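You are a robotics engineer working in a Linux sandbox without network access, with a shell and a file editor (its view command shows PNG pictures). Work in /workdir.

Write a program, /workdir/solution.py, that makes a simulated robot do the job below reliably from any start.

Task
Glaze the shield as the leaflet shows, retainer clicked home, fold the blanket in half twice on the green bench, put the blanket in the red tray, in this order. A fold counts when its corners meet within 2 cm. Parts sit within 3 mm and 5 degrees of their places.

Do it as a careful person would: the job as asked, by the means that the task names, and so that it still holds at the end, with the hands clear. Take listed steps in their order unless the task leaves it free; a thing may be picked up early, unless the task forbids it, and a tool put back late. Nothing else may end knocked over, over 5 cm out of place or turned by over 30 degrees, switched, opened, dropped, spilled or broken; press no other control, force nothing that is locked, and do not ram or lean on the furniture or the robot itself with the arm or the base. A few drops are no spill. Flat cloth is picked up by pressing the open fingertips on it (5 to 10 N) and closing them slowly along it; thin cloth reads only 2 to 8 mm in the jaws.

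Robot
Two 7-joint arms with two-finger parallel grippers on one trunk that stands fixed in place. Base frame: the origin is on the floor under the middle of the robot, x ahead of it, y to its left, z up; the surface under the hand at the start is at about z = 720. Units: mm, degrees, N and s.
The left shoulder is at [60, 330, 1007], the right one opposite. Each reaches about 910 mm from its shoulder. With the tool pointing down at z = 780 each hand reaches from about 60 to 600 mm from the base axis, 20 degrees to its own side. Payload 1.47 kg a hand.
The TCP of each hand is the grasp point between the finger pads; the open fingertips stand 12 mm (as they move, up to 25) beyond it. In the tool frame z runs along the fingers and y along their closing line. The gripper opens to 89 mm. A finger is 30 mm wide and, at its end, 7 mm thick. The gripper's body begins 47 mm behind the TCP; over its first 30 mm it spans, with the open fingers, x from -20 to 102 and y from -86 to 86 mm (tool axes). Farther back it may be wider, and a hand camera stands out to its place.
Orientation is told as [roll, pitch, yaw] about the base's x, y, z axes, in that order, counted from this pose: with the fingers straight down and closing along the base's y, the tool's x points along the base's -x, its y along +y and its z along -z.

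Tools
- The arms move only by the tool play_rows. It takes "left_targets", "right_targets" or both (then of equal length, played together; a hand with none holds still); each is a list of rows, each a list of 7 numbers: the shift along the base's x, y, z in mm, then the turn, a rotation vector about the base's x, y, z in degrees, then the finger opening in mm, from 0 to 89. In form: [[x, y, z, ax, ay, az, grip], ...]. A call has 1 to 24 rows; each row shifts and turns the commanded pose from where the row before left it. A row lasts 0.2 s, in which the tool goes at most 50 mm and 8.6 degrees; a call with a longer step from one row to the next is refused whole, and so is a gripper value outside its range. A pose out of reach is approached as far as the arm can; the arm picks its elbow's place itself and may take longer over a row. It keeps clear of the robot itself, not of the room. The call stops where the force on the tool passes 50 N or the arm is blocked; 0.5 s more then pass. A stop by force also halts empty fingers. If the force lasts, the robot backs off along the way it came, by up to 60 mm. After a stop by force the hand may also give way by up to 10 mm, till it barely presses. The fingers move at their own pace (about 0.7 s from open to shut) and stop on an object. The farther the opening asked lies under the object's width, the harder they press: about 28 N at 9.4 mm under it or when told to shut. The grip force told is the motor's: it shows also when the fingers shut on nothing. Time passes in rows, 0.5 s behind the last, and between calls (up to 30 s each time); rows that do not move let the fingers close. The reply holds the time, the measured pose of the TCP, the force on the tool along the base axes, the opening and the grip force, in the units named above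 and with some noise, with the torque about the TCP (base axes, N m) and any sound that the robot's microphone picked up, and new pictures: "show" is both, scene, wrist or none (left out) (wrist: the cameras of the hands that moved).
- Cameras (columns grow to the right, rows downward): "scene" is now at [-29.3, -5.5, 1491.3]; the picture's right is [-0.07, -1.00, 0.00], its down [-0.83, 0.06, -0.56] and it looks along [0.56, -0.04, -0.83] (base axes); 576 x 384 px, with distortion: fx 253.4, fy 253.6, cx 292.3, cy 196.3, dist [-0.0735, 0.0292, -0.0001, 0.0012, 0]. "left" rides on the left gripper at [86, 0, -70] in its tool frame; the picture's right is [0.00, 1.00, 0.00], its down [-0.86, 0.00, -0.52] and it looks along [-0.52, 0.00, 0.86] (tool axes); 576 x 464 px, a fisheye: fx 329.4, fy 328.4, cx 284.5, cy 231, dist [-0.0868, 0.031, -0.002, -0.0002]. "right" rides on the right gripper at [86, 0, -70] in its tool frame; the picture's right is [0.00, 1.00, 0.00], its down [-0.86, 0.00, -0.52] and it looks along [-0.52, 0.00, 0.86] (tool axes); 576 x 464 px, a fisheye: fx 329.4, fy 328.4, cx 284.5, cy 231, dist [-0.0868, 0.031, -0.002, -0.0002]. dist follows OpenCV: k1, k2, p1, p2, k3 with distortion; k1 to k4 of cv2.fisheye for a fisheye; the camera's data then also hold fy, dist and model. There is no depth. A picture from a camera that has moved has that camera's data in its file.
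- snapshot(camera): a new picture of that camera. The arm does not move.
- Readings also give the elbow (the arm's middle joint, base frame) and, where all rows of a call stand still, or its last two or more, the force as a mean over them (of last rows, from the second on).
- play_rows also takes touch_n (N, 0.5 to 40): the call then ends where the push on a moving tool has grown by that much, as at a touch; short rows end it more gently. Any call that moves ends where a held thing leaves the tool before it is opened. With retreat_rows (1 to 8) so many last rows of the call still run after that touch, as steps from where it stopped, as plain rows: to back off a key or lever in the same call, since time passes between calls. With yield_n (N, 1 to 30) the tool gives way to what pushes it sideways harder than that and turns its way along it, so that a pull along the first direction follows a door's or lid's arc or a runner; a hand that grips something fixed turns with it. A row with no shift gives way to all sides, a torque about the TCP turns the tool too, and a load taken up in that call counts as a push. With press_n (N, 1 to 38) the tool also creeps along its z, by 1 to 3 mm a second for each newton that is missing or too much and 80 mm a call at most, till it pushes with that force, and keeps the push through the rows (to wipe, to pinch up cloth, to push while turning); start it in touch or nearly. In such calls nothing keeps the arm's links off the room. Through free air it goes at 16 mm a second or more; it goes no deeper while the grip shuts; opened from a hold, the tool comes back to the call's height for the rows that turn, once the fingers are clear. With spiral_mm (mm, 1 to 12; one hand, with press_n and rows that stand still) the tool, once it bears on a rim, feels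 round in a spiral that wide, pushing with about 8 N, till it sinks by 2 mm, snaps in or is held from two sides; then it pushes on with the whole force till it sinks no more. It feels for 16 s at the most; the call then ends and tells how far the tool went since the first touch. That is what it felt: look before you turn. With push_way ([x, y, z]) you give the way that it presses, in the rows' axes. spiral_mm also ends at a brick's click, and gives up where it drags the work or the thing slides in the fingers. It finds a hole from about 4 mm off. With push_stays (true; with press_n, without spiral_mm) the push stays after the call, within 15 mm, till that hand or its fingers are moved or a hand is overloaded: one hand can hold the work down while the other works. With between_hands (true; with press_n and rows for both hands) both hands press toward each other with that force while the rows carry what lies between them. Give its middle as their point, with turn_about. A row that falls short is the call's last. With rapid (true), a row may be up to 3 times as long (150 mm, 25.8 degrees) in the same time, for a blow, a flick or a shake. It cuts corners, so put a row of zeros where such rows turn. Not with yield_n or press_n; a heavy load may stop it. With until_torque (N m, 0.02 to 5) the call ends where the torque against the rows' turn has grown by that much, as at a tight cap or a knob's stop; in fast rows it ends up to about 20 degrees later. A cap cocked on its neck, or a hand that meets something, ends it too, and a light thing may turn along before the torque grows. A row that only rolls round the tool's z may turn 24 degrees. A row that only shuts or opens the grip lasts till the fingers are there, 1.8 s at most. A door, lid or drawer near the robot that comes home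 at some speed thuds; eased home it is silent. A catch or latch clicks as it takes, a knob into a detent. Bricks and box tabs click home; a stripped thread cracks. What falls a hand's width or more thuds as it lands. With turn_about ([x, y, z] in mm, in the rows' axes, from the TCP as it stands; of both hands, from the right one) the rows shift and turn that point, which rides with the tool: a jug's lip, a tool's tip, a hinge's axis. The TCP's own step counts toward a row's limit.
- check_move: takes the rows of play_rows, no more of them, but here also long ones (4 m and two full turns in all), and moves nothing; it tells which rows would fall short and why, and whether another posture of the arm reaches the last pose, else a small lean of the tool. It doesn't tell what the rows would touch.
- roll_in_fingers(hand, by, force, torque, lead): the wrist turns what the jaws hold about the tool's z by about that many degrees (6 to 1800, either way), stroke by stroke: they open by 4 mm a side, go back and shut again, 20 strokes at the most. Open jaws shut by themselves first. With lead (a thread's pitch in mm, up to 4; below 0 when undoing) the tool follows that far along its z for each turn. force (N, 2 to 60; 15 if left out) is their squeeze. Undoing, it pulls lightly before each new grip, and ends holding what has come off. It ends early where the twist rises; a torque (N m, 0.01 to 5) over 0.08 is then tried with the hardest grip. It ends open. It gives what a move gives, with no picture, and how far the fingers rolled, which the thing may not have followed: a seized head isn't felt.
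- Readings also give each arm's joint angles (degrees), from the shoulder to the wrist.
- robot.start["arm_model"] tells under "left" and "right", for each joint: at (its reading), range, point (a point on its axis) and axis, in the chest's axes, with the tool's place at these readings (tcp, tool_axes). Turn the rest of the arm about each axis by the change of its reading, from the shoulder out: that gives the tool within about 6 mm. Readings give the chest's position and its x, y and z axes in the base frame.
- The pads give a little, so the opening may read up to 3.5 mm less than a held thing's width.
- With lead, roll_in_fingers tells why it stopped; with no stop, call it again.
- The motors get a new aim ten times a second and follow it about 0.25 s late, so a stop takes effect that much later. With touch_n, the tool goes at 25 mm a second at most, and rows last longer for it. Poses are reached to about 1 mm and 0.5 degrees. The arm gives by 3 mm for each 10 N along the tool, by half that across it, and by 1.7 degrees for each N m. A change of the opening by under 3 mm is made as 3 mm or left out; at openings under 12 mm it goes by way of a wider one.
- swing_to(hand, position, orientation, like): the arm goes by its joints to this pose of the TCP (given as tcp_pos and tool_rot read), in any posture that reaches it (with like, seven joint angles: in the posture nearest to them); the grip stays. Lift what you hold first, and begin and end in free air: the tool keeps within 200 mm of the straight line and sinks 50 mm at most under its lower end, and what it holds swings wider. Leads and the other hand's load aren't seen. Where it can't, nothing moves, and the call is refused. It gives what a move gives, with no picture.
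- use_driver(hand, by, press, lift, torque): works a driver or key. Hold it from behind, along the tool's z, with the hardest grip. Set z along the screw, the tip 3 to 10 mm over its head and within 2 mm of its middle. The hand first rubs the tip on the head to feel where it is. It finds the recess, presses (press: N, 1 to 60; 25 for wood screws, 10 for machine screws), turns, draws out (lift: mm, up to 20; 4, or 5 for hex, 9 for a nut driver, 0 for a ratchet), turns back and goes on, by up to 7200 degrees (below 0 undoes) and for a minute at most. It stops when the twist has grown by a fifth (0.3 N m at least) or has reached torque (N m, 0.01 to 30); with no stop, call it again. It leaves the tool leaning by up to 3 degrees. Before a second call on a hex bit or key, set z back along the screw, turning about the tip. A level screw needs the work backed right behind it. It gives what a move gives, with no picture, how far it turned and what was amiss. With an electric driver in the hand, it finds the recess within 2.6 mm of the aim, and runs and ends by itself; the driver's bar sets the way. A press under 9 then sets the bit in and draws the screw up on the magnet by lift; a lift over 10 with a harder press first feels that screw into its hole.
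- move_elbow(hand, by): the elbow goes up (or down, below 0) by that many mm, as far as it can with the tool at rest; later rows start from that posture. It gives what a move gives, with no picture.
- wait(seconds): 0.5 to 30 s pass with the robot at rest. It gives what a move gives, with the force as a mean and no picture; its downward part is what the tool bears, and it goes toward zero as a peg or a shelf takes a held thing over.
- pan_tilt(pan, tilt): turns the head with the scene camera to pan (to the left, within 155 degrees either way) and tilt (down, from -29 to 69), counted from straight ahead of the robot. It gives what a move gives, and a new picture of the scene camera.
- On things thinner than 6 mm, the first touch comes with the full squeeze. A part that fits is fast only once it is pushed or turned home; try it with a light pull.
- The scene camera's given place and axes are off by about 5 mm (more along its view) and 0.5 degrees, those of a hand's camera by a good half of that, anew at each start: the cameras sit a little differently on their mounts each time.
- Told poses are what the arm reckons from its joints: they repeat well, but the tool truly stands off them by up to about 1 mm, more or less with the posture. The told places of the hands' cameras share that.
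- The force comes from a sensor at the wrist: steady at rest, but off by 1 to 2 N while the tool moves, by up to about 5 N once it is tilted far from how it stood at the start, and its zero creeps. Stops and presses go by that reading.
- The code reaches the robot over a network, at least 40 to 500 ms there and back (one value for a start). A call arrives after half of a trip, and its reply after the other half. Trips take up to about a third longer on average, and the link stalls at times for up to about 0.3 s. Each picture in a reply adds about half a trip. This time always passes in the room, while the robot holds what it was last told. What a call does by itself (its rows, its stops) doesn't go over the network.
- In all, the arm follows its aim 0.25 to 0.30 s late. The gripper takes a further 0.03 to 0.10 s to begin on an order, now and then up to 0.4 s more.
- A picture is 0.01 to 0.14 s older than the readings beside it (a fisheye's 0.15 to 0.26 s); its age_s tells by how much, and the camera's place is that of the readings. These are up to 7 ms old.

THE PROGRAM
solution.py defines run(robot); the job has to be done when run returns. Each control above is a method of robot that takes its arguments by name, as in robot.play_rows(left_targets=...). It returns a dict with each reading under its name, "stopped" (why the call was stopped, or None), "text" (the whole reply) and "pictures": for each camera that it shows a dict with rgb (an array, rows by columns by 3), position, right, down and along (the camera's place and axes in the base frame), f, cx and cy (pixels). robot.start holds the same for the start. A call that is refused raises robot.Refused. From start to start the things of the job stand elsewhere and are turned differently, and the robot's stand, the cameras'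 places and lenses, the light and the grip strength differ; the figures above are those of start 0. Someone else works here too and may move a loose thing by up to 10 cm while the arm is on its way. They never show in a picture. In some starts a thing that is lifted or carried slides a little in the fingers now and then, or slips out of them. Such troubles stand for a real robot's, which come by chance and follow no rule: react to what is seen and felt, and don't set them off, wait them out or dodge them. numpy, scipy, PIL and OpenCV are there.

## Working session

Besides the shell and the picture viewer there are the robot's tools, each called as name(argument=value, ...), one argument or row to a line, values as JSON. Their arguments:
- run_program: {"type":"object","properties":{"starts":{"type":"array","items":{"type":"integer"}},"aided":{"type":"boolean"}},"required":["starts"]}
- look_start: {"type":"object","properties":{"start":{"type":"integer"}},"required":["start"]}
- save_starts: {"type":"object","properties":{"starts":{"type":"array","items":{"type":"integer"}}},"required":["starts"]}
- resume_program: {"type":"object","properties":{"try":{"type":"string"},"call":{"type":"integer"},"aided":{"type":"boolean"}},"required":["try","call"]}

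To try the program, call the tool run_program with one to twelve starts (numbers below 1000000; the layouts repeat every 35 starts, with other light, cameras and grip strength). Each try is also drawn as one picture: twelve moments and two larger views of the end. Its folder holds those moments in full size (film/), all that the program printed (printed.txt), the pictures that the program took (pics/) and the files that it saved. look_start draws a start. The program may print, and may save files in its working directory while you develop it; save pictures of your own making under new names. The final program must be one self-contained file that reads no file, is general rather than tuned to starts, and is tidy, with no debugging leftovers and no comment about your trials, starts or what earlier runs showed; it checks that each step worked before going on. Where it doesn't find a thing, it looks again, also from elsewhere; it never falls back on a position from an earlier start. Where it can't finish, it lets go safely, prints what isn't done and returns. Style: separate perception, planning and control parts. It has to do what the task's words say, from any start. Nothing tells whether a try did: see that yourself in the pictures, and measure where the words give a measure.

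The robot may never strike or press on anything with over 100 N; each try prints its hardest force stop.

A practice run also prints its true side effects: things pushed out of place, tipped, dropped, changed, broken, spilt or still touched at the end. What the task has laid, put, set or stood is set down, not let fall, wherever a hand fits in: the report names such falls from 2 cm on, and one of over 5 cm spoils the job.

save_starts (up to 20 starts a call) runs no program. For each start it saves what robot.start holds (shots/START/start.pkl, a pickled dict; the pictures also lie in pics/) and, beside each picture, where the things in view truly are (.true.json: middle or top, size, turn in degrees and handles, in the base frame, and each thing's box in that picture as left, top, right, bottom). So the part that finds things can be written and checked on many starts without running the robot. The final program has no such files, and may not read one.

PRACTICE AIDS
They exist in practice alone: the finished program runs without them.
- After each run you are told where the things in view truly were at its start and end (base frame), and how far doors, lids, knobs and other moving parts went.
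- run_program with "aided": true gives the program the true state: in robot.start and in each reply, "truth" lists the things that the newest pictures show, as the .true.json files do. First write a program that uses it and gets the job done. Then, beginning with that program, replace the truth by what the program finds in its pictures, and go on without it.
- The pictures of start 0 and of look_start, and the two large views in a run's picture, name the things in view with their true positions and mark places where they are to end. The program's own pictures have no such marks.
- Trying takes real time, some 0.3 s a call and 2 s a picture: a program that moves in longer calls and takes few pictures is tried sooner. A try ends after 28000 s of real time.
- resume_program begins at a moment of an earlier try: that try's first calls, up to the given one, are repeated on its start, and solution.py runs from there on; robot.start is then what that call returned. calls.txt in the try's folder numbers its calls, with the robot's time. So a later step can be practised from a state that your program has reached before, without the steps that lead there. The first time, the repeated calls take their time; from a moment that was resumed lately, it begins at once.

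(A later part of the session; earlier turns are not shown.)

View /workdir/my/a.png

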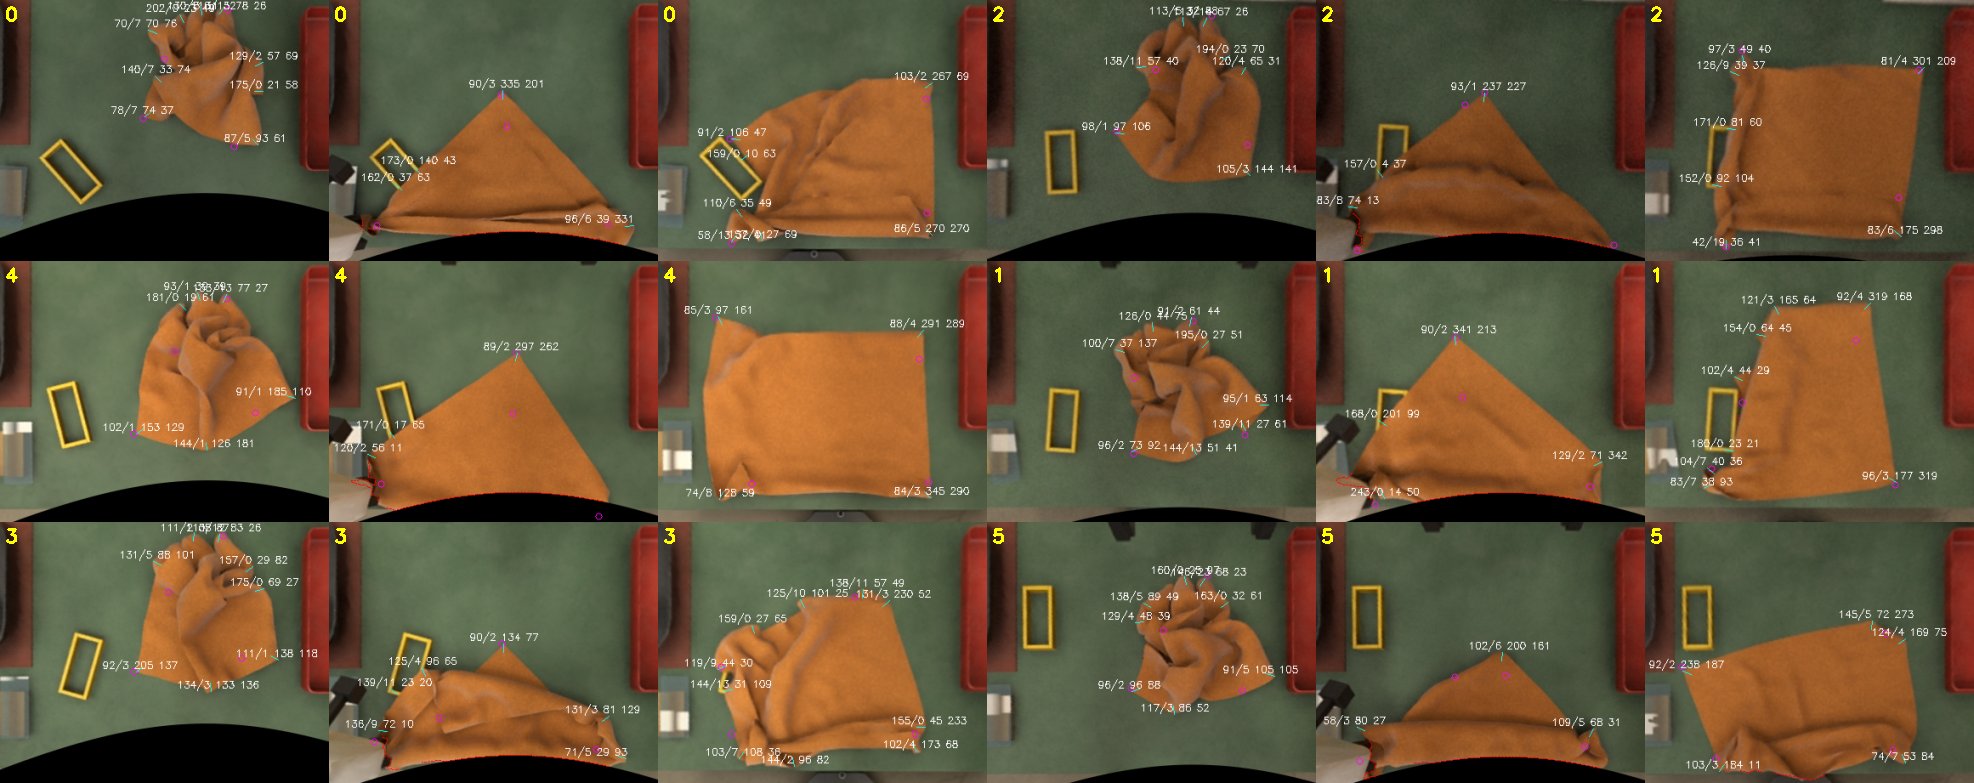

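```bash
cd /workdir && ls && ls src my runs && cat src/a_head.py src/b_cam.py
```

```text
my
pics
runs
shots
solution.py
src
start0
my:
a.png
b.png
cam.py
kin.py
s0.png
s1.png
s2.png
segtest.py
sheet.py
starts.txt
vt.py

runs:
003_start3
004_start0
005_start0
005_start2
005_start3
005_start8
006_start0
006_start2
006_start22
006_start27
006_start3
006_start4
006_start8
007_start0
007_start1
007_start10
007_start2
007_start3
007_start4
007_start5
007_start6
007_start8
007_start9

src:
a_head.py
b_cam.py
base0.py
base1.py
c_ctl.py
d_outline.py
dev.py
ex1.py
ex2.py
ex3.py
ex4.py
from collections import namedtuple

import cv2
import numpy as np
from scipy import ndimage, optimize
from scipy.spatial.transform import Rotation

BENCH_Z = 720.0
HANDS = ("left", "right")
SIDE = {"left": 1, "right": -1}
OTHER = {"left": "right", "right": "left"}


class Trouble(Exception):
    """A step that did not work and cannot be put right."""


def note(*words):
    pass


# ---------------------------------------------------------------- geometry

def unit(v):
    v = np.asarray(v, float)
    return v / max(np.linalg.norm(v), 1e-9)


def heading(v):
    return float(np.degrees(np.arctan2(v[1], v[0])))


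def towards(degrees):
    return np.array([np.cos(np.radians(degrees)), np.sin(np.radians(degrees))])


def across(v):
    return np.array([-v[1], v[0]])


def wrap(angle, period=360.0):
    return (angle + period / 2) % period - period / 2


def at(xy, z):
    return np.array([xy[0], xy[1], z], float)


def turn(rotvec):
    return Rotation.from_rotvec(rotvec, degrees=True).as_matrix()


TOOL_DOWN = np.diag([-1.0, 1.0, -1.0])


class Pose(namedtuple("Pose", "p yaw lean")):
    """A TCP place, the turn about the fingers (not wrapped) and the fingers' lean from straight down."""

    def __new__(cls, p, yaw, lean=(0.0, 0.0)):
        return super().__new__(cls, np.array(p, float), float(yaw), np.array(lean, float))

    @property
    def axes(self):
        return turn([self.lean[1], -self.lean[0], 0]) @ turn([0, 0, self.yaw]) @ TOOL_DOWN

    def shifted(self, dx=0.0, dy=0.0, dz=0.0):
        return Pose(self.p + [dx, dy, dz], self.yaw, self.lean)

    def with_z(self, z):
        return Pose(at(self.p, z), self.yaw, self.lean)

    def blend(self, other, share):
        return Pose(*(a + (b - a) * share for a, b in zip(self, other)))


# -------------------------------------------------------------- perception

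class Grid:
    """A level window on the bench, as a picture whose rows run along `ahead` and columns to its left."""

    def __init__(self, centre, half, step, yaw=0.0):
        self.centre, self.step = np.array(centre[:2], float), step
        self.axes = np.array([towards(yaw), towards(yaw + 90)])
        self.shape = tuple(2 * int(round(h / step)) + 1 for h in np.broadcast_to(half, 2))
        self.middle = (np.array(self.shape) - 1) / 2
        self.xy = self.place(np.moveaxis(np.indices(self.shape), 0, -1))

    def place(self, cell):
        return self.centre + ((np.asarray(cell, float) - self.middle) * self.step) @ self.axes

    def cell(self, xy):
        return (np.asarray(xy, float)[..., :2] - self.centre) @ self.axes.T / self.step + self.middle

    def points(self, z):
        return np.dstack([self.xy, np.full(self.shape, float(z))])


class View:
    """One picture with its camera model."""

    def __init__(self, picture):
        self.rgb = np.asarray(picture["rgb"], np.float32)
        self.origin = np.array(picture["position"], float)
        u, _, vt = np.linalg.svd(np.array([picture["right"], picture["down"], picture["along"]], float))
        self.axes = u @ vt
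        self.focal = np.array([picture["f"], picture.get("fy", picture["f"])], float)
        self.centre = np.array([picture["cx"], picture["cy"]], float)
        self.dist = np.array(picture.get("dist", np.zeros(5)), float)
        self.fisheye = picture.get("model") == "fisheye"

    def project(self, points):
        x, y, z = np.moveaxis((np.asarray(points, float) - self.origin) @ self.axes.T, -1, 0)
        k = self.dist
        if self.fisheye:
            r = np.hypot(x, y) + 1e-9
            t = np.minimum(np.arctan2(r, z), 1.5)
            gain = t * (1 + t ** 2 * (k[0] + t ** 2 * (k[1] + t ** 2 * (k[2] + t ** 2 * k[3])))) / r
            flat = x * gain, y * gain
        else:
            x, y = (np.clip(v / np.maximum(z, 1e-3), -2, 2) for v in (x, y))
            r2 = x * x + y * y
            gain = 1 + r2 * (k[0] + r2 * (k[1] + r2 * k[4]))
            flat = (x * gain + 2 * k[2] * x * y + k[3] * (r2 + 2 * x * x),
                    y * gain + 2 * k[3] * x * y + k[2] * (r2 + 2 * y * y))
        return np.stack(flat, -1) * self.focal + self.centre

    def sample(self, points, image=None):
        """The picture's values at a 2-d array of points; zero outside the picture."""
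        uv = self.project(points).astype(np.float32)
        return cv2.remap(self.rgb if image is None else image, uv[..., 0], uv[..., 1], cv2.INTER_LINEAR)

    def top(self, grid, z):
        return self.sample(grid.points(z))


def hues(rgb, blur=0.8):
    """Log ratios of red to green and of green to blue, and the brightness."""
    soft = cv2.GaussianBlur(rgb, (0, 0), blur) + 3.0
    logs = np.log(soft)
    return logs[..., 0] - logs[..., 1], logs[..., 1] - logs[..., 2], soft.max(-1)


def colour_classes(rgb):
    """Masks of the bench's, the blanket's, the tray's, the mat's and the retainer's colours."""
    rg, gb, bright = hues(rgb)
    lit = bright > 22
    green = lit & (rg < 0.02) & (gb > 0.14) & (gb < 0.6)
    if green.sum() > 0.03 * green.size:
        rg = rg - np.clip(np.median(rg[green]) + 0.13, -0.1, 0.1)
        gb = gb - np.clip(np.median(gb[green]) - 0.31, -0.1, 0.1)
        lit = bright > np.where(rg > 0.2, 0.55, 0.35) * np.median(bright[green])
    yellow = lit & (gb > 0.75) & (rg < 0.42) & (gb > 0.45 + 2.2 * rg)
    red = lit & (rg > 0.75) & (gb < 0.62 * rg)
    mat = lit & (rg > 0.36) & (rg <= 0.75) & (gb < 0.62 * rg)
    cloth = lit & (rg > 0.2) & (rg + gb > 0.56) & ~yellow & ~red & ~mat
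    bench = lit & (rg <= 0.2) & (gb - rg > 0.22) & (gb < 0.75)
    return dict(bench=bench, cloth=cloth, red=red, mat=mat, yellow=yellow)


def disc(radius):
    size = 2 * int(round(radius)) + 1
    return cv2.getStructuringElement(cv2.MORPH_ELLIPSE, (size, size))


def largest_blob(mask):
    labels, count = ndimage.label(mask)
    if not count:
        return mask
    return labels == 1 + np.argmax(np.bincount(labels.ravel())[1:])
```

```bash
cd /workdir && cat src/d_outline.py src/c_ctl.py src/dev.py
```

```text
Vertex = namedtuple("Vertex", "xy inward angle blunt runs index")


class Outline:
    """The blanket's outline on the bench, with its corners and straight edges."""

    SPACING = 2.0

    def __init__(self, view, grid, allowed=True, z=BENCH_Z + 2):
        self.grid, self.top = grid, view.top(grid, z)
        classes = colour_classes(self.top)
        mask = cv2.morphologyEx((classes["cloth"] & allowed).astype(np.uint8), cv2.MORPH_OPEN, disc(2.0 / grid.step))
        self.mask = ndimage.binary_fill_holes(largest_blob(mask > 0))
        self.area = self.mask.sum() * grid.step ** 2
        self.rim, self.seen, self.vertices = np.zeros((0, 2)), np.zeros(0, bool), []
        if self.area > 300:
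            self.centre = grid.xy[self.mask].mean(0)
            self._trace(classes["bench"] | classes["red"] | classes["mat"])
            self._find_vertices()

    def _trace(self, ground):
        contours = cv2.findContours(self.mask.astype(np.uint8), cv2.RETR_EXTERNAL, cv2.CHAIN_APPROX_NONE)[0]
        rim = ndimage.gaussian_filter1d(self.grid.place(max(contours, key=len)[:, 0, ::-1]), 1.0, axis=0, mode="wrap")
        if cv2.contourArea(rim.astype(np.float32), oriented=True) < 0:
            rim = rim[::-1]
        closed = np.vstack([rim, rim[:1]])
        length = np.r_[0, np.cumsum(np.linalg.norm(np.diff(closed, axis=0), axis=1))]
        marks = np.arange(0, length[-1], self.SPACING)
        self.rim = np.column_stack([np.interp(marks, length, closed[:, k]) for k in (0, 1)])
        gap = ndimage.distance_transform_edt(~ndimage.binary_opening(ground)) * self.grid.step
        self.seen = ndimage.map_coordinates(gap, self.grid.cell(self.rim).T, order=1) < 9

    def stretch(self, index, first, last):
        """Rim points from `first` to `last` mm beyond the rim point `index`."""
        steps = np.linspace(first, last, int(abs(last - first) / self.SPACING) + 1) / self.SPACING
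        return self.rim[(index + np.round(steps).astype(int)) % len(self.rim)]

    def run(self, index, way, slack=7.0):
        """How far the rim goes on straight from a rim point."""
        points = self.stretch(index, 0, way * min(420, len(self.rim) * self.SPACING / 2)) - self.rim[index]
        for count in range(8, len(points), 2):
            bow = np.abs(points[:count] @ across(unit(points[count]))).max()
            if bow > slack or not self.seen[(index + way * count) % len(self.rim)]:
                break
        return float(np.linalg.norm(points[min(count, len(points) - 1) - 2]))

    def _find_vertices(self):
        back, ahead = (np.roll(self.rim, way * 11, 0) - self.rim for way in (1, -1))
        bend = wrap(np.degrees(np.arctan2(ahead[:, 1], ahead[:, 0]) - np.arctan2(-back[:, 1], -back[:, 0])))
        peaks = (bend == ndimage.maximum_filter1d(bend, 25, mode="wrap")) & (bend > 28)
        for index in np.flatnonzero(peaks & (ndimage.uniform_filter1d(self.seen * 1.0, 17, mode="wrap") > 0.8)):
            lines = [fit_line(self.stretch(index, way * 8, way * 44)) for way in (-1, 1)]
            angle = (heading(lines[0][1]) - heading(lines[1][1])) % 360
            meet = cross_lines(*lines) if 30 < angle < 150 else self.rim[index]
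            blunt = float(np.linalg.norm(meet - self.rim[index]))
            self.vertices.append(Vertex(meet if blunt < 5 else self.rim[index],
                                        towards(heading(lines[1][1]) + angle / 2), angle, blunt,
                                        (self.run(index, -1), self.run(index, 1)), index))

    def between(self, a, b):
        """The rim from vertex a to vertex b, going round to the left."""
        return self.stretch(a.index, 0, (b.index - a.index) % len(self.rim) * self.SPACING)


def fit_line(points):
    """A point of the best line, and its direction from the first point to the last."""
    middle = points.mean(0)
    way = np.linalg.svd(points - middle, full_matrices=False)[2][0]
    return middle, way if way @ (points[-1] - points[0]) >= 0 else -way


def cross_lines(first, second):
    (p, u), (q, v) = first, second
    return p + u * ((q - p) @ across(v)) / (u @ across(v))


# ----------------------------------------------------------------- control

def shoulder(hand):
    return np.array([60.0, 330.0 * SIDE[hand], 1007.0])


def bearing(hand, p):
    return heading(np.asarray(p[:2]) - shoulder(hand)[:2])


def lean_to_reach(hand, p, least=0.0):
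    """The smallest outward lean of the fingers that leaves the elbow some bend at this place."""
    out = np.asarray(p, float) - shoulder(hand)
    angles = np.radians(np.arange(least, 85.0))
    wrist = np.hypot(np.linalg.norm(out[:2]) - 247 * np.sin(angles) - 76 * np.cos(angles),
                     out[2] + 247 * np.cos(angles) - 76 * np.sin(angles))
    index = np.argmax(wrist <= 625) if wrist.min() <= 625 else np.argmin(wrist)
    return unit(out[:2]) * np.degrees(angles[index])


def middle_yaw(hand, p):
    """The yaw at which the last joint stands in the middle of its range."""
    return bearing(hand, p) + 180 * SIDE[hand]


def tip_reach(opening):
    """How far the fingertips stand beyond the TCP."""
    return float(np.interp(opening, [0, 15, 30, 50, 70, 89], [24.3, 24.8, 24.7, 22.6, 18.6, 12.0]))


class Hands:
    """Moves the arms by absolute poses and keeps the newest readings."""

    def __init__(self, robot):
        self.robot, self.reply = robot, robot.start
        self.grip = {hand: float(np.clip(self.width(hand), 0, 89)) for hand in HANDS}

    def width(self, hand):
        return float(self.reply[hand + "_grip_width"])

    def force(self, hand):
        return np.array(self.reply[hand + "_force"], float)

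    def pose(self, hand):
        p = np.array(self.reply[hand + "_tcp_pos"], float)
        axes = Rotation.from_euler("xyz", self.reply[hand + "_tool_rot"], degrees=True).as_matrix() @ TOOL_DOWN
        lean = unit(axes[:2, 2]) * np.degrees(np.arccos(np.clip(-axes[2, 2], -1, 1)))
        yaw = heading((turn([-lean[1], lean[0], 0]) @ axes @ TOOL_DOWN)[:, 0])
        about = middle_yaw(hand, p) + SIDE[hand] * self.reply[hand + "_joint angles"][6]
        return Pose(p, about + wrap(yaw - about), lean)

    def choose_yaw(self, hand, p, yaw, period=180.0, near=None, room=155.0):
        """Of the yaws that grip alike, the nearest one that the last joint can reach."""
        middle = middle_yaw(hand, p)
        near = self.pose(hand).yaw if near is None else near
        options = middle + wrap(yaw - middle, period) + period * np.arange(-4, 5)
        return float(min(options, key=lambda v: abs(v - near) + 100 * max(0, abs(v - middle) - room)))

    def play(self, rows, **options):
        self.reply = self.robot.play_rows(**{hand + "_targets": [[float(v) for v in row] for row in rows[hand]]
                                             for hand in rows}, **options)
        for hand in rows:
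            self.grip[hand] = float(rows[hand][-1][6])
        return self.reply["stopped"]

    def follow(self, ways, step=45.0, twist=8.4, grips=None, rest=0, **options):
        """Takes the hands together through their lists of poses; returns why it stopped, if it did."""
        grips = {**self.grip, **(grips or {})}
        now = {hand: self.pose(hand) for hand in ways}
        rows = {hand: [] for hand in ways}
        for goals in zip(*ways.values()):
            goals = dict(zip(ways, goals))
            count = int(np.ceil(max(max(np.linalg.norm(goals[h].p - now[h].p) / step,
                                        np.hypot(goals[h].yaw - now[h].yaw,
                                                 np.linalg.norm(goals[h].lean - now[h].lean)) / twist,
                                        0.5) for h in ways)))
            while True:
                leg = {h: self._rows(now[h], goals[h], count, grips[h]) for h in ways}
                if max(np.linalg.norm(row[3:6]) for h in ways for row in leg[h]) <= twist + 0.1:
                    break
                count += 1
            for hand in ways:
                rows[hand] += leg[hand]
            now = goals
        for hand in ways:
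            rows[hand] += [[0] * 6 + [grips[hand]]] * rest
        for first in range(0, len(rows[hand]), 24):
            stopped = self.play({h: rows[h][first:first + 24] for h in ways}, **options)
            if stopped:
                return stopped
        return None

    @staticmethod
    def _rows(start, goal, count, grip):
        poses = [start.blend(goal, k / count) for k in range(count + 1)]
        return [[*(b.p - a.p), *Rotation.from_matrix(b.axes @ a.axes.T).as_rotvec(degrees=True), grip]
                for a, b in zip(poses, poses[1:])]

    def go(self, hand, *poses, grip=None, **options):
        return self.follow({hand: poses}, grips=None if grip is None else {hand: grip}, **options)

    def hurry(self, hand, *poses, **options):
        """A quicker move for an empty hand in free air."""
        return self.go(hand, *poses, step=75.0, twist=20.0, rapid=True, **options)

    def swing(self, hand, pose):
        """Goes to a pose with the elbow up and the last joint on the side that the pose's yaw asks for."""
        like = [-SIDE[hand] * bearing(hand, pose.p), 10, 0, 110, 0, 60,
                SIDE[hand] * (pose.yaw - middle_yaw(hand, pose.p))]
        angles = Rotation.from_matrix(pose.axes @ TOOL_DOWN).as_euler("xyz", degrees=True)
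        self.reply = self.robot.swing_to(hand=hand, position=[float(v) for v in pose.p],
                                         orientation=[float(v) for v in angles], like=[float(v) for v in like])

    def set_grip(self, grips, rate=100.0, rest=1, **options):
        count = int(np.ceil(max(abs(grips[h] - self.grip[h]) for h in grips) / rate)) or 1
        return self.play({h: [[0] * 6 + [g] for g in [*np.linspace(self.grip[h], grips[h], count + 1)[1:]]
                              + [grips[h]] * rest] for h in grips}, **options)

    def rest(self, hand, rows=2):
        return self.play({hand: [[0] * 6 + [self.grip[hand]]] * rows})

    def look(self, camera):
        return View(self.robot.snapshot(camera=camera)["pictures"][camera])


# ---- development aids
import os, time, traceback, pickle
np.set_printoptions(precision=1, suppress=True, linewidth=220)
T0 = time.time()
try: START = int(os.getcwd().split('start')[-1].split('_')[0])
except Exception: START = -1
def note(*a):
    with open('log.txt', 'a') as f: print(*[('%.2f' % v if isinstance(v, (float, np.floating)) else v) for v in a], file=f)
class Spy:
    def __init__(s, robot): s._r = robot; s.start = robot.start; s.Refused = robot.Refused; s.n = 0; s.truth = robot.start.get('truth', []); s.t = robot.start['time_s']; s.seen = {}; s.keep(s.truth); s.nv = 0
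    def keep(s, tr):
        for n in {t['name'] for t in tr}: s.seen[n] = [t for t in tr if t['name'] == n]
    def __getattr__(s, name):
        def call(**k):
            t0 = time.time(); r = getattr(s._r, name)(**k); s.n += 1
            if 'truth' in r: s.truth = r['truth']; s.keep(s.truth)
            hs = [h for h in HANDS if h + '_targets' in k or k.get('hand') == h]
            line = '#%d %s %s t=%s w=%.0f(+%.0f)' % (s.n, name, {a: b for a, b in k.items() if not a.endswith('targets') and a not in ('position', 'orientation', 'like')}, r.get('time_s'), time.time() - T0, time.time() - t0)
            for h in hs:
                if h + '_tcp_pos' in r:
                    line += '\n    %s n=%d p%s r%s F%s w%s/%s q%s' % (h[0], len(k.get(h + '_targets', [])), r[h + '_tcp_pos'], r[h + '_tool_rot'], r[h + '_force'], r[h + '_grip_width'], r[h + '_gripper_force'], np.round(r[h + '_joint angles']).astype(int))
            if r.get('stopped'): line += '\n    STOP ' + r['stopped'][:200]
            extra = [l for l in r.get('text', '').split('\n') if l and not l.startswith(('left_', 'right_', 'chest', 'head', 'time_s', 'left joints', 'right joints', 'stopped'))]
            if extra: line += '\n    TEXT ' + ' | '.join(extra)[:400]
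            for t in r.get('truth', []):
                if t['name'] == 'blanket' and getattr(s, 'cl', None) != t['own_corners']:
                    s.cl = t['own_corners']; line += '\n    cloth %s %s %s' % (np.array(t['own_corners']).astype(int).tolist(), t['lies_open'], t['top_z'])
            with open('calls.log', 'a') as f: print(line, file=f)
            for c, p in r.get('pictures', {}).items():
                s.nv += 1
                d = {a: (np.asarray(b).tolist()) for a, b in p.items() if a != 'rgb'}
                d['truth'] = r.get('truth'); d['reading'] = {a: b for a, b in r.items() if a.startswith(('left_', 'right_'))}
                os.makedirs('v', exist_ok=True)
                import json; json.dump(d, open('v/%03d_%s.json' % (s.n, c), 'w')); cv2.imwrite('v/%03d_%s.png' % (s.n, c), np.asarray(p['rgb'])[..., ::-1])
            return r
        return call
    def get(s, name): return s.seen.get(name, [])
    def corners(s): return np.array(s.get('blanket')[0]['own_corners'])
    def shield(s):
        t = s.get('blanket tray')[0]['top']; return np.array([t[0] + 96, t[1] + 725.])
def guarded(fn):
    def run(robot):
        try: fn(Spy(robot))
        except BaseException: note('CRASH', traceback.format_exc())
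    return run
```

```bash
cd /workdir && cat src/ex4.py my/vt.py my/sheet.py; cat shots/0/*scene*.true.json 2>/dev/null | head -100; ls shots/0 shots/0/*
```

```text
class Outline:
    def __init__(self, view, grid, allowed=None):
        self.grid = grid; self.top = view.top(grid, BENCH_Z + 2)
        c = colour_classes(self.top)
        m = c['cloth'] if allowed is None else c['cloth'] & allowed
        m = cv2.morphologyEx(m.astype(np.uint8), cv2.MORPH_OPEN, disc(1)) > 0
        self.mask = ndimage.binary_fill_holes(largest_blob(m)); self.bench = c['bench']
        cs = cv2.findContours(self.mask.astype(np.uint8), cv2.RETR_EXTERNAL, cv2.CHAIN_APPROX_NONE)[0]
        self.rim = grid.place(max(cs, key=len)[:, 0, ::-1])
    def corner(self, tip, r=45):
        near = np.linalg.norm(self.grid.xy - tip, axis=-1) < r
        return unit(self.grid.xy[near & self.mask].mean(0) - tip), 360 * (near & self.mask).sum() / near.sum(), 360 * (near & self.bench).sum() / near.sum()
    def save(self, name, marks=()):
        im = self.top.astype(np.uint8)[..., ::-1].copy()
        for p in self.grid.cell(self.rim).astype(int): im[p[0], p[1]] = (255, 255, 0)
        for m in marks: cv2.circle(im, tuple(int(v) for v in self.grid.cell(m)[::-1]), 4, (255, 0, 255), 1)
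        cv2.imwrite(name, im[::-1, ::-1])

def peek(H, h, xy, z, yaw=None, grip=45):
    """camera above xy"""
    yaw = H.choose_yaw(h, xy, 0, 360, room=170) if yaw is None else yaw
    p = at(xy + towards(yaw) * (86 - 0.3 * (z + 70 - 720)), z)
    lean = lean_to_reach(h, p)
    H.hurry(h, Pose(p, yaw, lean), grip=grip, rest=2)
    return H.look(h)

def pinch(H, h, tip, d, inside=32, opening=45, press=7):
    g = tip + d * inside
    yaw = H.choose_yaw(h, g, heading(d) - 90)
    H.hurry(h, Pose(at(g, 830), yaw), grip=opening, rest=1)
    H.go(h, Pose(at(g, 752), yaw), step=30)
    H.go(h, Pose(at(g, 738), yaw), step=5, touch_n=3)
    gs = list(np.linspace(opening, 0, 8)[1:]) + [0, 0]
    H.play({h: [[0, 0, 0.01, 0, 0, 0, v] for v in gs]}, press_n=press)
    H.go(h, H.pose(h).shifted(dz=40), step=20)
    note('pinch', h, g, 'w', H.width(h), H.robot.corners().astype(int).tolist())
    return H.width(h) > 0.8

def pinch_retry(H, h, tip, d, **k):
    for i in range(3):
        if pinch(H, h, tip, d, **k): return True
        H.set_grip({h: 45}); k['inside'] = k.get('inside', 32) + 6
    raise Trouble('pinch')

def reach(h, p, yaw, least=0): return Pose(p, yaw, lean_to_reach(h, p, least))

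def experiment(robot):
    H = Hands(robot); S = robot.shield(); yc = S[1] - 355; x0 = S[0] - 361
    grid = Grid([x0 + 220, yc], (260, 300), 1.5)
    allowed = (grid.xy[..., 1] < S[1] - 125) & (grid.xy[..., 0] > x0)
    H.swing('left', Pose([380, 380, 1050], 90)); H.swing('right', Pose([400, -150, 1100], 0))
    c = np.array(robot.get('blanket')[0]['centre'][:2])
    o = Outline(peek(H, 'right', c, 1080), grid, allowed)
    best = None
    for t in o.rim[::3]:
        d, a, b = o.corner(t)
        if np.linalg.norm(t - shoulder('right')[:2]) < 690 and a + b > 330 and t[1] > S[1] - 590 + 45 and (best is None or a < best[0]): best = (a, t, d)
    a, t, d = best; o.save('o1.png', [t, *robot.corners()]); note('first', t, a)
    pinch_retry(H, 'right', t, d)
    xm = x0 + 130; y = H.pose('right').yaw; y = H.choose_yaw('right', [xm, yc], y, 1, room=120)
    H.go('right', reach('right', [xm, yc + 100, 1000], y), reach('right', [xm, yc + 130, 1290], y), rest=3); H.look('scene')
    note('hang P', robot.corners().astype(int).tolist(), H.pose('right').p)
    H.go('right', reach('right', [xm, yc + 130, 1230], y), reach('right', [xm, yc - 260, 880], y), step=35)
    o = Outline(peek(H, 'left', np.array([xm, yc + 40]), 960, yaw=H.choose_yaw('left', [xm, yc], -45, 360, room=180) if False else 0), grid, allowed)
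    t = o.rim[np.argmax(np.linalg.norm(o.rim - [xm, yc - 200], axis=1) * (o.rim[:, 1] > yc - 100))]; d, a, b = o.corner(t); o.save('o2.png', [t, *robot.corners()]); note('A', t, a, robot.corners().astype(int).tolist())
    pinch_retry(H, 'left', t, d)
    diag = START % 2 == 0
    if diag:
        H.set_grip({'right': 45}); H.hurry('right', Pose([400, yc - 300, 1050], -20))
        y = H.choose_yaw('left', [xm, yc], H.pose('left').yaw, 1, room=120)
        H.go('left', reach('left', [xm, yc - 60, 1000], y), reach('left', [xm, yc - 130, 1290], y), rest=3); H.look('scene')
        note('hang A', robot.corners().astype(int).tolist(), H.pose('left').p)
        H.go('left', reach('left', [xm, yc - 130, 1230], y), reach('left', [xm, yc + 230, 900], y), step=35)
        o = Outline(peek(H, 'right', np.array([xm, yc - 80]), 960, yaw=0), grid, allowed)
        t = o.rim[np.argmax(np.linalg.norm(o.rim - [xm, yc + 200], axis=1) * (o.rim[:, 1] < yc + 100))]; d, a, b = o.corner(t); o.save('o3.png', [t, *robot.corners()]); note('C', t, a, robot.corners().astype(int).tolist())
        pinch_retry(H, 'right', t, d)
    def stretch_lay(tag, span, hang):
        span = min(span, 430)
        ys = {h: H.choose_yaw(h, [xm + 100, yc + SIDE[h] * 200], H.pose(h).yaw, 1, room=140) for h in HANDS}
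        xs = x0 + 330
        P = lambda h, x, z, s: reach(h, [x, yc + SIDE[h] * s / 2, z], ys[h])
        H.follow({h: [P(h, xs - 60, 950, span - 80), P(h, xs - 40, 760 + hang + 40, span - 10)] for h in HANDS}, rest=2)
        H.follow({h: [P(h, xs - 40, 760 + hang + 40, span + 70)] for h in HANDS}, step=5, touch_n=3)
        span = H.pose('left').p[1] - H.pose('right').p[1]
        H.rest('left'); H.look('scene')
        note(tag, 'stretched', span, H.force('left'), H.force('right'), robot.corners().astype(int).tolist())
        span -= 6
        H.follow({h: [P(h, xs, 755 + hang, span), P(h, xs - 30, 715 + hang, span), P(h, x0 + 60, 790, span), P(h, x0 + 35, 760, span)] for h in HANDS}, step=35); H.look('scene')
        note(tag, 'laid', robot.corners().astype(int).tolist(), robot.get('blanket')[0]['lies_open'])
    stretch_lay('one', 400 if diag else 330, 270 if diag else 330)
    H.set_grip({'right': 45}); H.hurry('right', H.pose('right').with_z(900))
    o = Outline(peek(H, 'right', np.array([x0 + 230, yc - 40]), 1080, yaw=0), grid, allowed)
    t = o.rim[np.argmax(o.rim[:, 0] * (np.abs(o.rim[:, 1] - yc) < 200))]; d, a, b = o.corner(t); o.save('o4.png', [t, *robot.corners()]); note('B', t, a, robot.corners().astype(int).tolist())
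    v = [dict(), dict(inside=55), dict(inside=55, press=3), dict(inside=12, opening=50), dict(inside=45, opening=30, press=4), dict(inside=36, press=3)][(START // 2) % 6] if diag else {}
    note('variant', v)
    pinch_retry(H, 'right', t, d, **v)
    H.go('right', H.pose('right').shifted(dz=60)); H.look('right')
    note('lifted', robot.corners().astype(int).tolist())
    stretch_lay('two', 260, 350)
    H.set_grip({'right': 45, 'left': 45}); H.follow({h: [H.pose(h).with_z(900)] for h in HANDS})
    H.hurry('left', Pose([380, 380, 1050], 90))
    o = Outline(peek(H, 'right', np.array([x0 + 200, yc]), 1200, yaw=0), grid, allowed); o.save('o5.png', robot.corners())
    note('end', robot.corners().astype(int).tolist(), robot.get('blanket')[0]['lies_open'])
run = guarded(experiment)
import sys; sys.path.insert(0,'/workdir'); sys.path.insert(0,'/workdir/my')
import json, numpy as np, cv2, glob, types
from sheet import sheet
def mod(*parts):
    m=types.ModuleType('m'); exec(compile(''.join(open(f'/workdir/src/{p}.py').read() for p in parts),'cat','exec'),m.__dict__); return m
def pic(path):
    path=path.rsplit('.',1)[0] if path.endswith(('.png','.json')) else path
    d=json.load(open(path+'.json')); d['rgb']=cv2.imread(path+'.png')[...,::-1]; return d
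def tr(d,name): return [t for t in d.get('truth') or [] if t['name']==name]
def draw(o,marks=(),pairs=(),scale=1):
    im=o.top.astype(np.uint8)[::-1,::-1,::-1].copy(); H,W=im.shape[:2]
    im=cv2.resize(im,None,fx=scale,fy=scale)
    def px(p):
        c=o.grid.cell(p); return (int((W-1-c[1]+.5)*scale),int((H-1-c[0]+.5)*scale))
    for p,s in zip(o.rim,o.seen):
        if not s: cv2.circle(im,px(p),0,(0,0,255),1)
    for m in marks: cv2.circle(im,px(m),4,(255,0,255),1)
    for v in o.vertices:
        cv2.line(im,px(v.xy),px(v.xy+v.inward*15),(255,255,0),1)
        q=px(v.xy); cv2.putText(im,'%d/%d %d %d'%(v.angle,v.blunt,*v.runs),(min(max(q[0]-40,0),im.shape[1]-110),max(q[1]-4,10)),0,0.38,(255,255,255),1)
    for a,b in pairs: cv2.line(im,px(a),px(b),(0,255,0),1)
    return im
import cv2, numpy as np, sys
def sheet(files, out, cols=3, scale=1.0, labels=None):
    ims=[cv2.imread(f) if isinstance(f,str) else f for f in files]
    ims=[cv2.resize(i,None,fx=scale,fy=scale,interpolation=cv2.INTER_AREA if scale<1 else cv2.INTER_CUBIC) for i in ims]
    h=max(i.shape[0] for i in ims); w=max(i.shape[1] for i in ims)
    rows=(len(ims)+cols-1)//cols
    S=np.zeros((rows*h,cols*w,3),np.uint8)
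    for k,i in enumerate(ims):
        r,c=divmod(k,cols)
        i=i.copy()
        if labels: cv2.putText(i,str(labels[k]),(5,20),0,0.6,(0,255,255),2)
        S[r*h:r*h+i.shape[0],c*w:c*w+i.shape[1]]=i
    cv2.imwrite(out,S)
if __name__=='__main__':
    out=sys.argv[1]; cols=int(sys.argv[2]); sc=float(sys.argv[3]); fs=sys.argv[4:]
    sheet(fs,out,cols,sc,[f.split('/')[-1][:-4] for f in fs])
shots/0/start.pkl

shots/0:
pics
start.pkl

shots/0/pics:
000_left.json
000_left.png
000_left.true.json
000_right.json
000_right.png
000_right.true.json
000_scene.json
000_scene.png
000_scene.true.json
```

```bash
cd /workdir && cat shots/0/pics/000_scene.true.json | tr -d ' \n' | cut -c1-4000; echo; ls runs/007_start0 runs/007_start0/v; cat runs/007_start0/log.txt
```

```text
{"time_s":0.0,"things":[{"name":"coverlens","centre":[377.0,225.0,733.0],"size":[108.0,50.0,2.0],"yaw":-5.0,"tilt":0,"foot_top_z":[732.0,734.0],"box":[207,212,228,242]},{"name":"coverlens","centre":[385.0,390.0,733.0],"size":[108.0,50.0,2.0],"yaw":0.0,"tilt":0,"foot_top_z":[732.0,734.0],"box":[159,213,180,242]},{"name":"filterlens","centre":[394.0,313.0,733.0],"size":[108.0,50.0,3.0],"yaw":-3.0,"tilt":0,"foot_top_z":[732.0,735.0],"box":[182,209,203,238]},{"name":"lensretainer","centre":[421.0,121.0,726.0],"size":[108.0,50.0,13.0],"yaw":42.0,"tilt":0,"foot_top_z":[720.0,733.0],"box":[234,200,265,229]},{"name":"blanket","centre":[597.0,-117.0,742.0],"corners":[[468.0,-202.0,735.0],[708.0,-153.0,722.0],[661.0,-23.0,752.0],[516.0,-3.0,721.0]],"top_z":803.0,"own_corners":[[621.0,-40.0,721.0],[708.0,-153.0,722.0],[467.0,-163.0,721.0],[516.0,-3.0,721.0]],"lies_open":0.23,"box":[284,148,339,199]},{"name":"greenbench","top":[645.0,-20.0,720.0],"size":[1200.0,700.0],"yaw":-90.0},{"name":"blankettray","top":[560.0,-410.0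,724.0],"size":[264.0,264.0],"yaw":-90.0},{"name":"redtray","centre":[560.0,-410.0,737.0],"size":[270.0,270.0,35.0],"yaw":-90.0,"tilt":0,"foot_top_z":[720.0,755.0],"box":[347,142,436,206]},{"name":"handshield","centre":[656.0,315.0,744.0],"size":[205.0,362.0,42.0],"yaw":-90.0,"tilt":0,"foot_top_z":[723.0,765.0],"box":[168,131,226,199]}]}

runs/007_start0:
calls.log
calls.txt
film
film.png
log.txt
o1.png
o2.png
o3.png
o4.png
o5.png
pics
printed.txt
solution.py
v

runs/007_start0/v:
004_right.json
004_right.png
011_scene.json
011_scene.png
014_left.json
014_left.png
023_scene.json
023_scene.png
026_right.json
026_right.png
035_scene.json
035_scene.png
037_scene.json
037_scene.png
041_right.json
041_right.png
048_right.json
048_right.png
052_scene.json
052_scene.png
054_scene.json
054_scene.png
059_right.json
059_right.png
first [671.  -11.5] 96.89
pinch right [659.  -41.1] w 3.20 [[628, -29, 776], [716, -139, 722], [469, -161, 721], [497, -5, 721]]
hang P [[447, 111, 1288], [423, 78, 927], [387, 128, 827], [432, 67, 1036]] [ 424.9   89.5 1288.9]
A [351.5  99.5] 69.46 [[446, -280, 869], [350, -143, 723], [351, 100, 722], [484, -191, 721]]
pinch left [359.5  68.5] w 1.90 [[446, -280, 869], [348, -145, 723], [346, 89, 779], [479, -189, 721]]
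hang A [[496, -194, 761], [414, -227, 910], [411, -181, 1298], [415, -261, 954]] [ 425.6 -169.2 1290.8]
C [ 518. -214.] 115.98 [[494, -167, 724], [407, -7, 721], [409, 171, 905], [382, 3, 721]]
pinch right [ 500.3 -187.3] w 3.50 [[493, -168, 744], [417, -11, 721], [409, 171, 905], [385, 3, 721]]
one stretched 459.60 [-0.1 -2.7 -0.4] [ 0.3  3.1 -0.1] [[583, -249, 1031], [572, -54, 786], [581, 172, 1079], [593, -72, 854]]
one laid [[327, -248, 722], [561, -60, 734], [328, 160, 766], [506, -71, 726]] 0.43
B [561.5 -58. ] 104.19 [[330, -242, 723], [558, -54, 734], [327, 165, 767], [503, -64, 726]]
variant {}
pinch right [529.5 -56.5] w 2.60 [[353, -237, 723], [535, -53, 747], [328, 161, 766], [524, -62, 757]]
lifted [[383, -228, 723], [535, -53, 807], [324, 161, 761], [516, -54, 818]]
two stretched 330.70 [ 0.1 -0.7 -0.4] [0.1 1.4 0.1] [[481, -181, 802], [590, -210, 1113], [589, 93, 1138], [559, 131, 893]]
two laid [[550, -223, 721], [334, -208, 724], [337, 90, 761], [480, 123, 722]] 0.53
end [[550, -223, 721], [349, -225, 724], [295, 121, 721], [480, 123, 722]] 0.55
```

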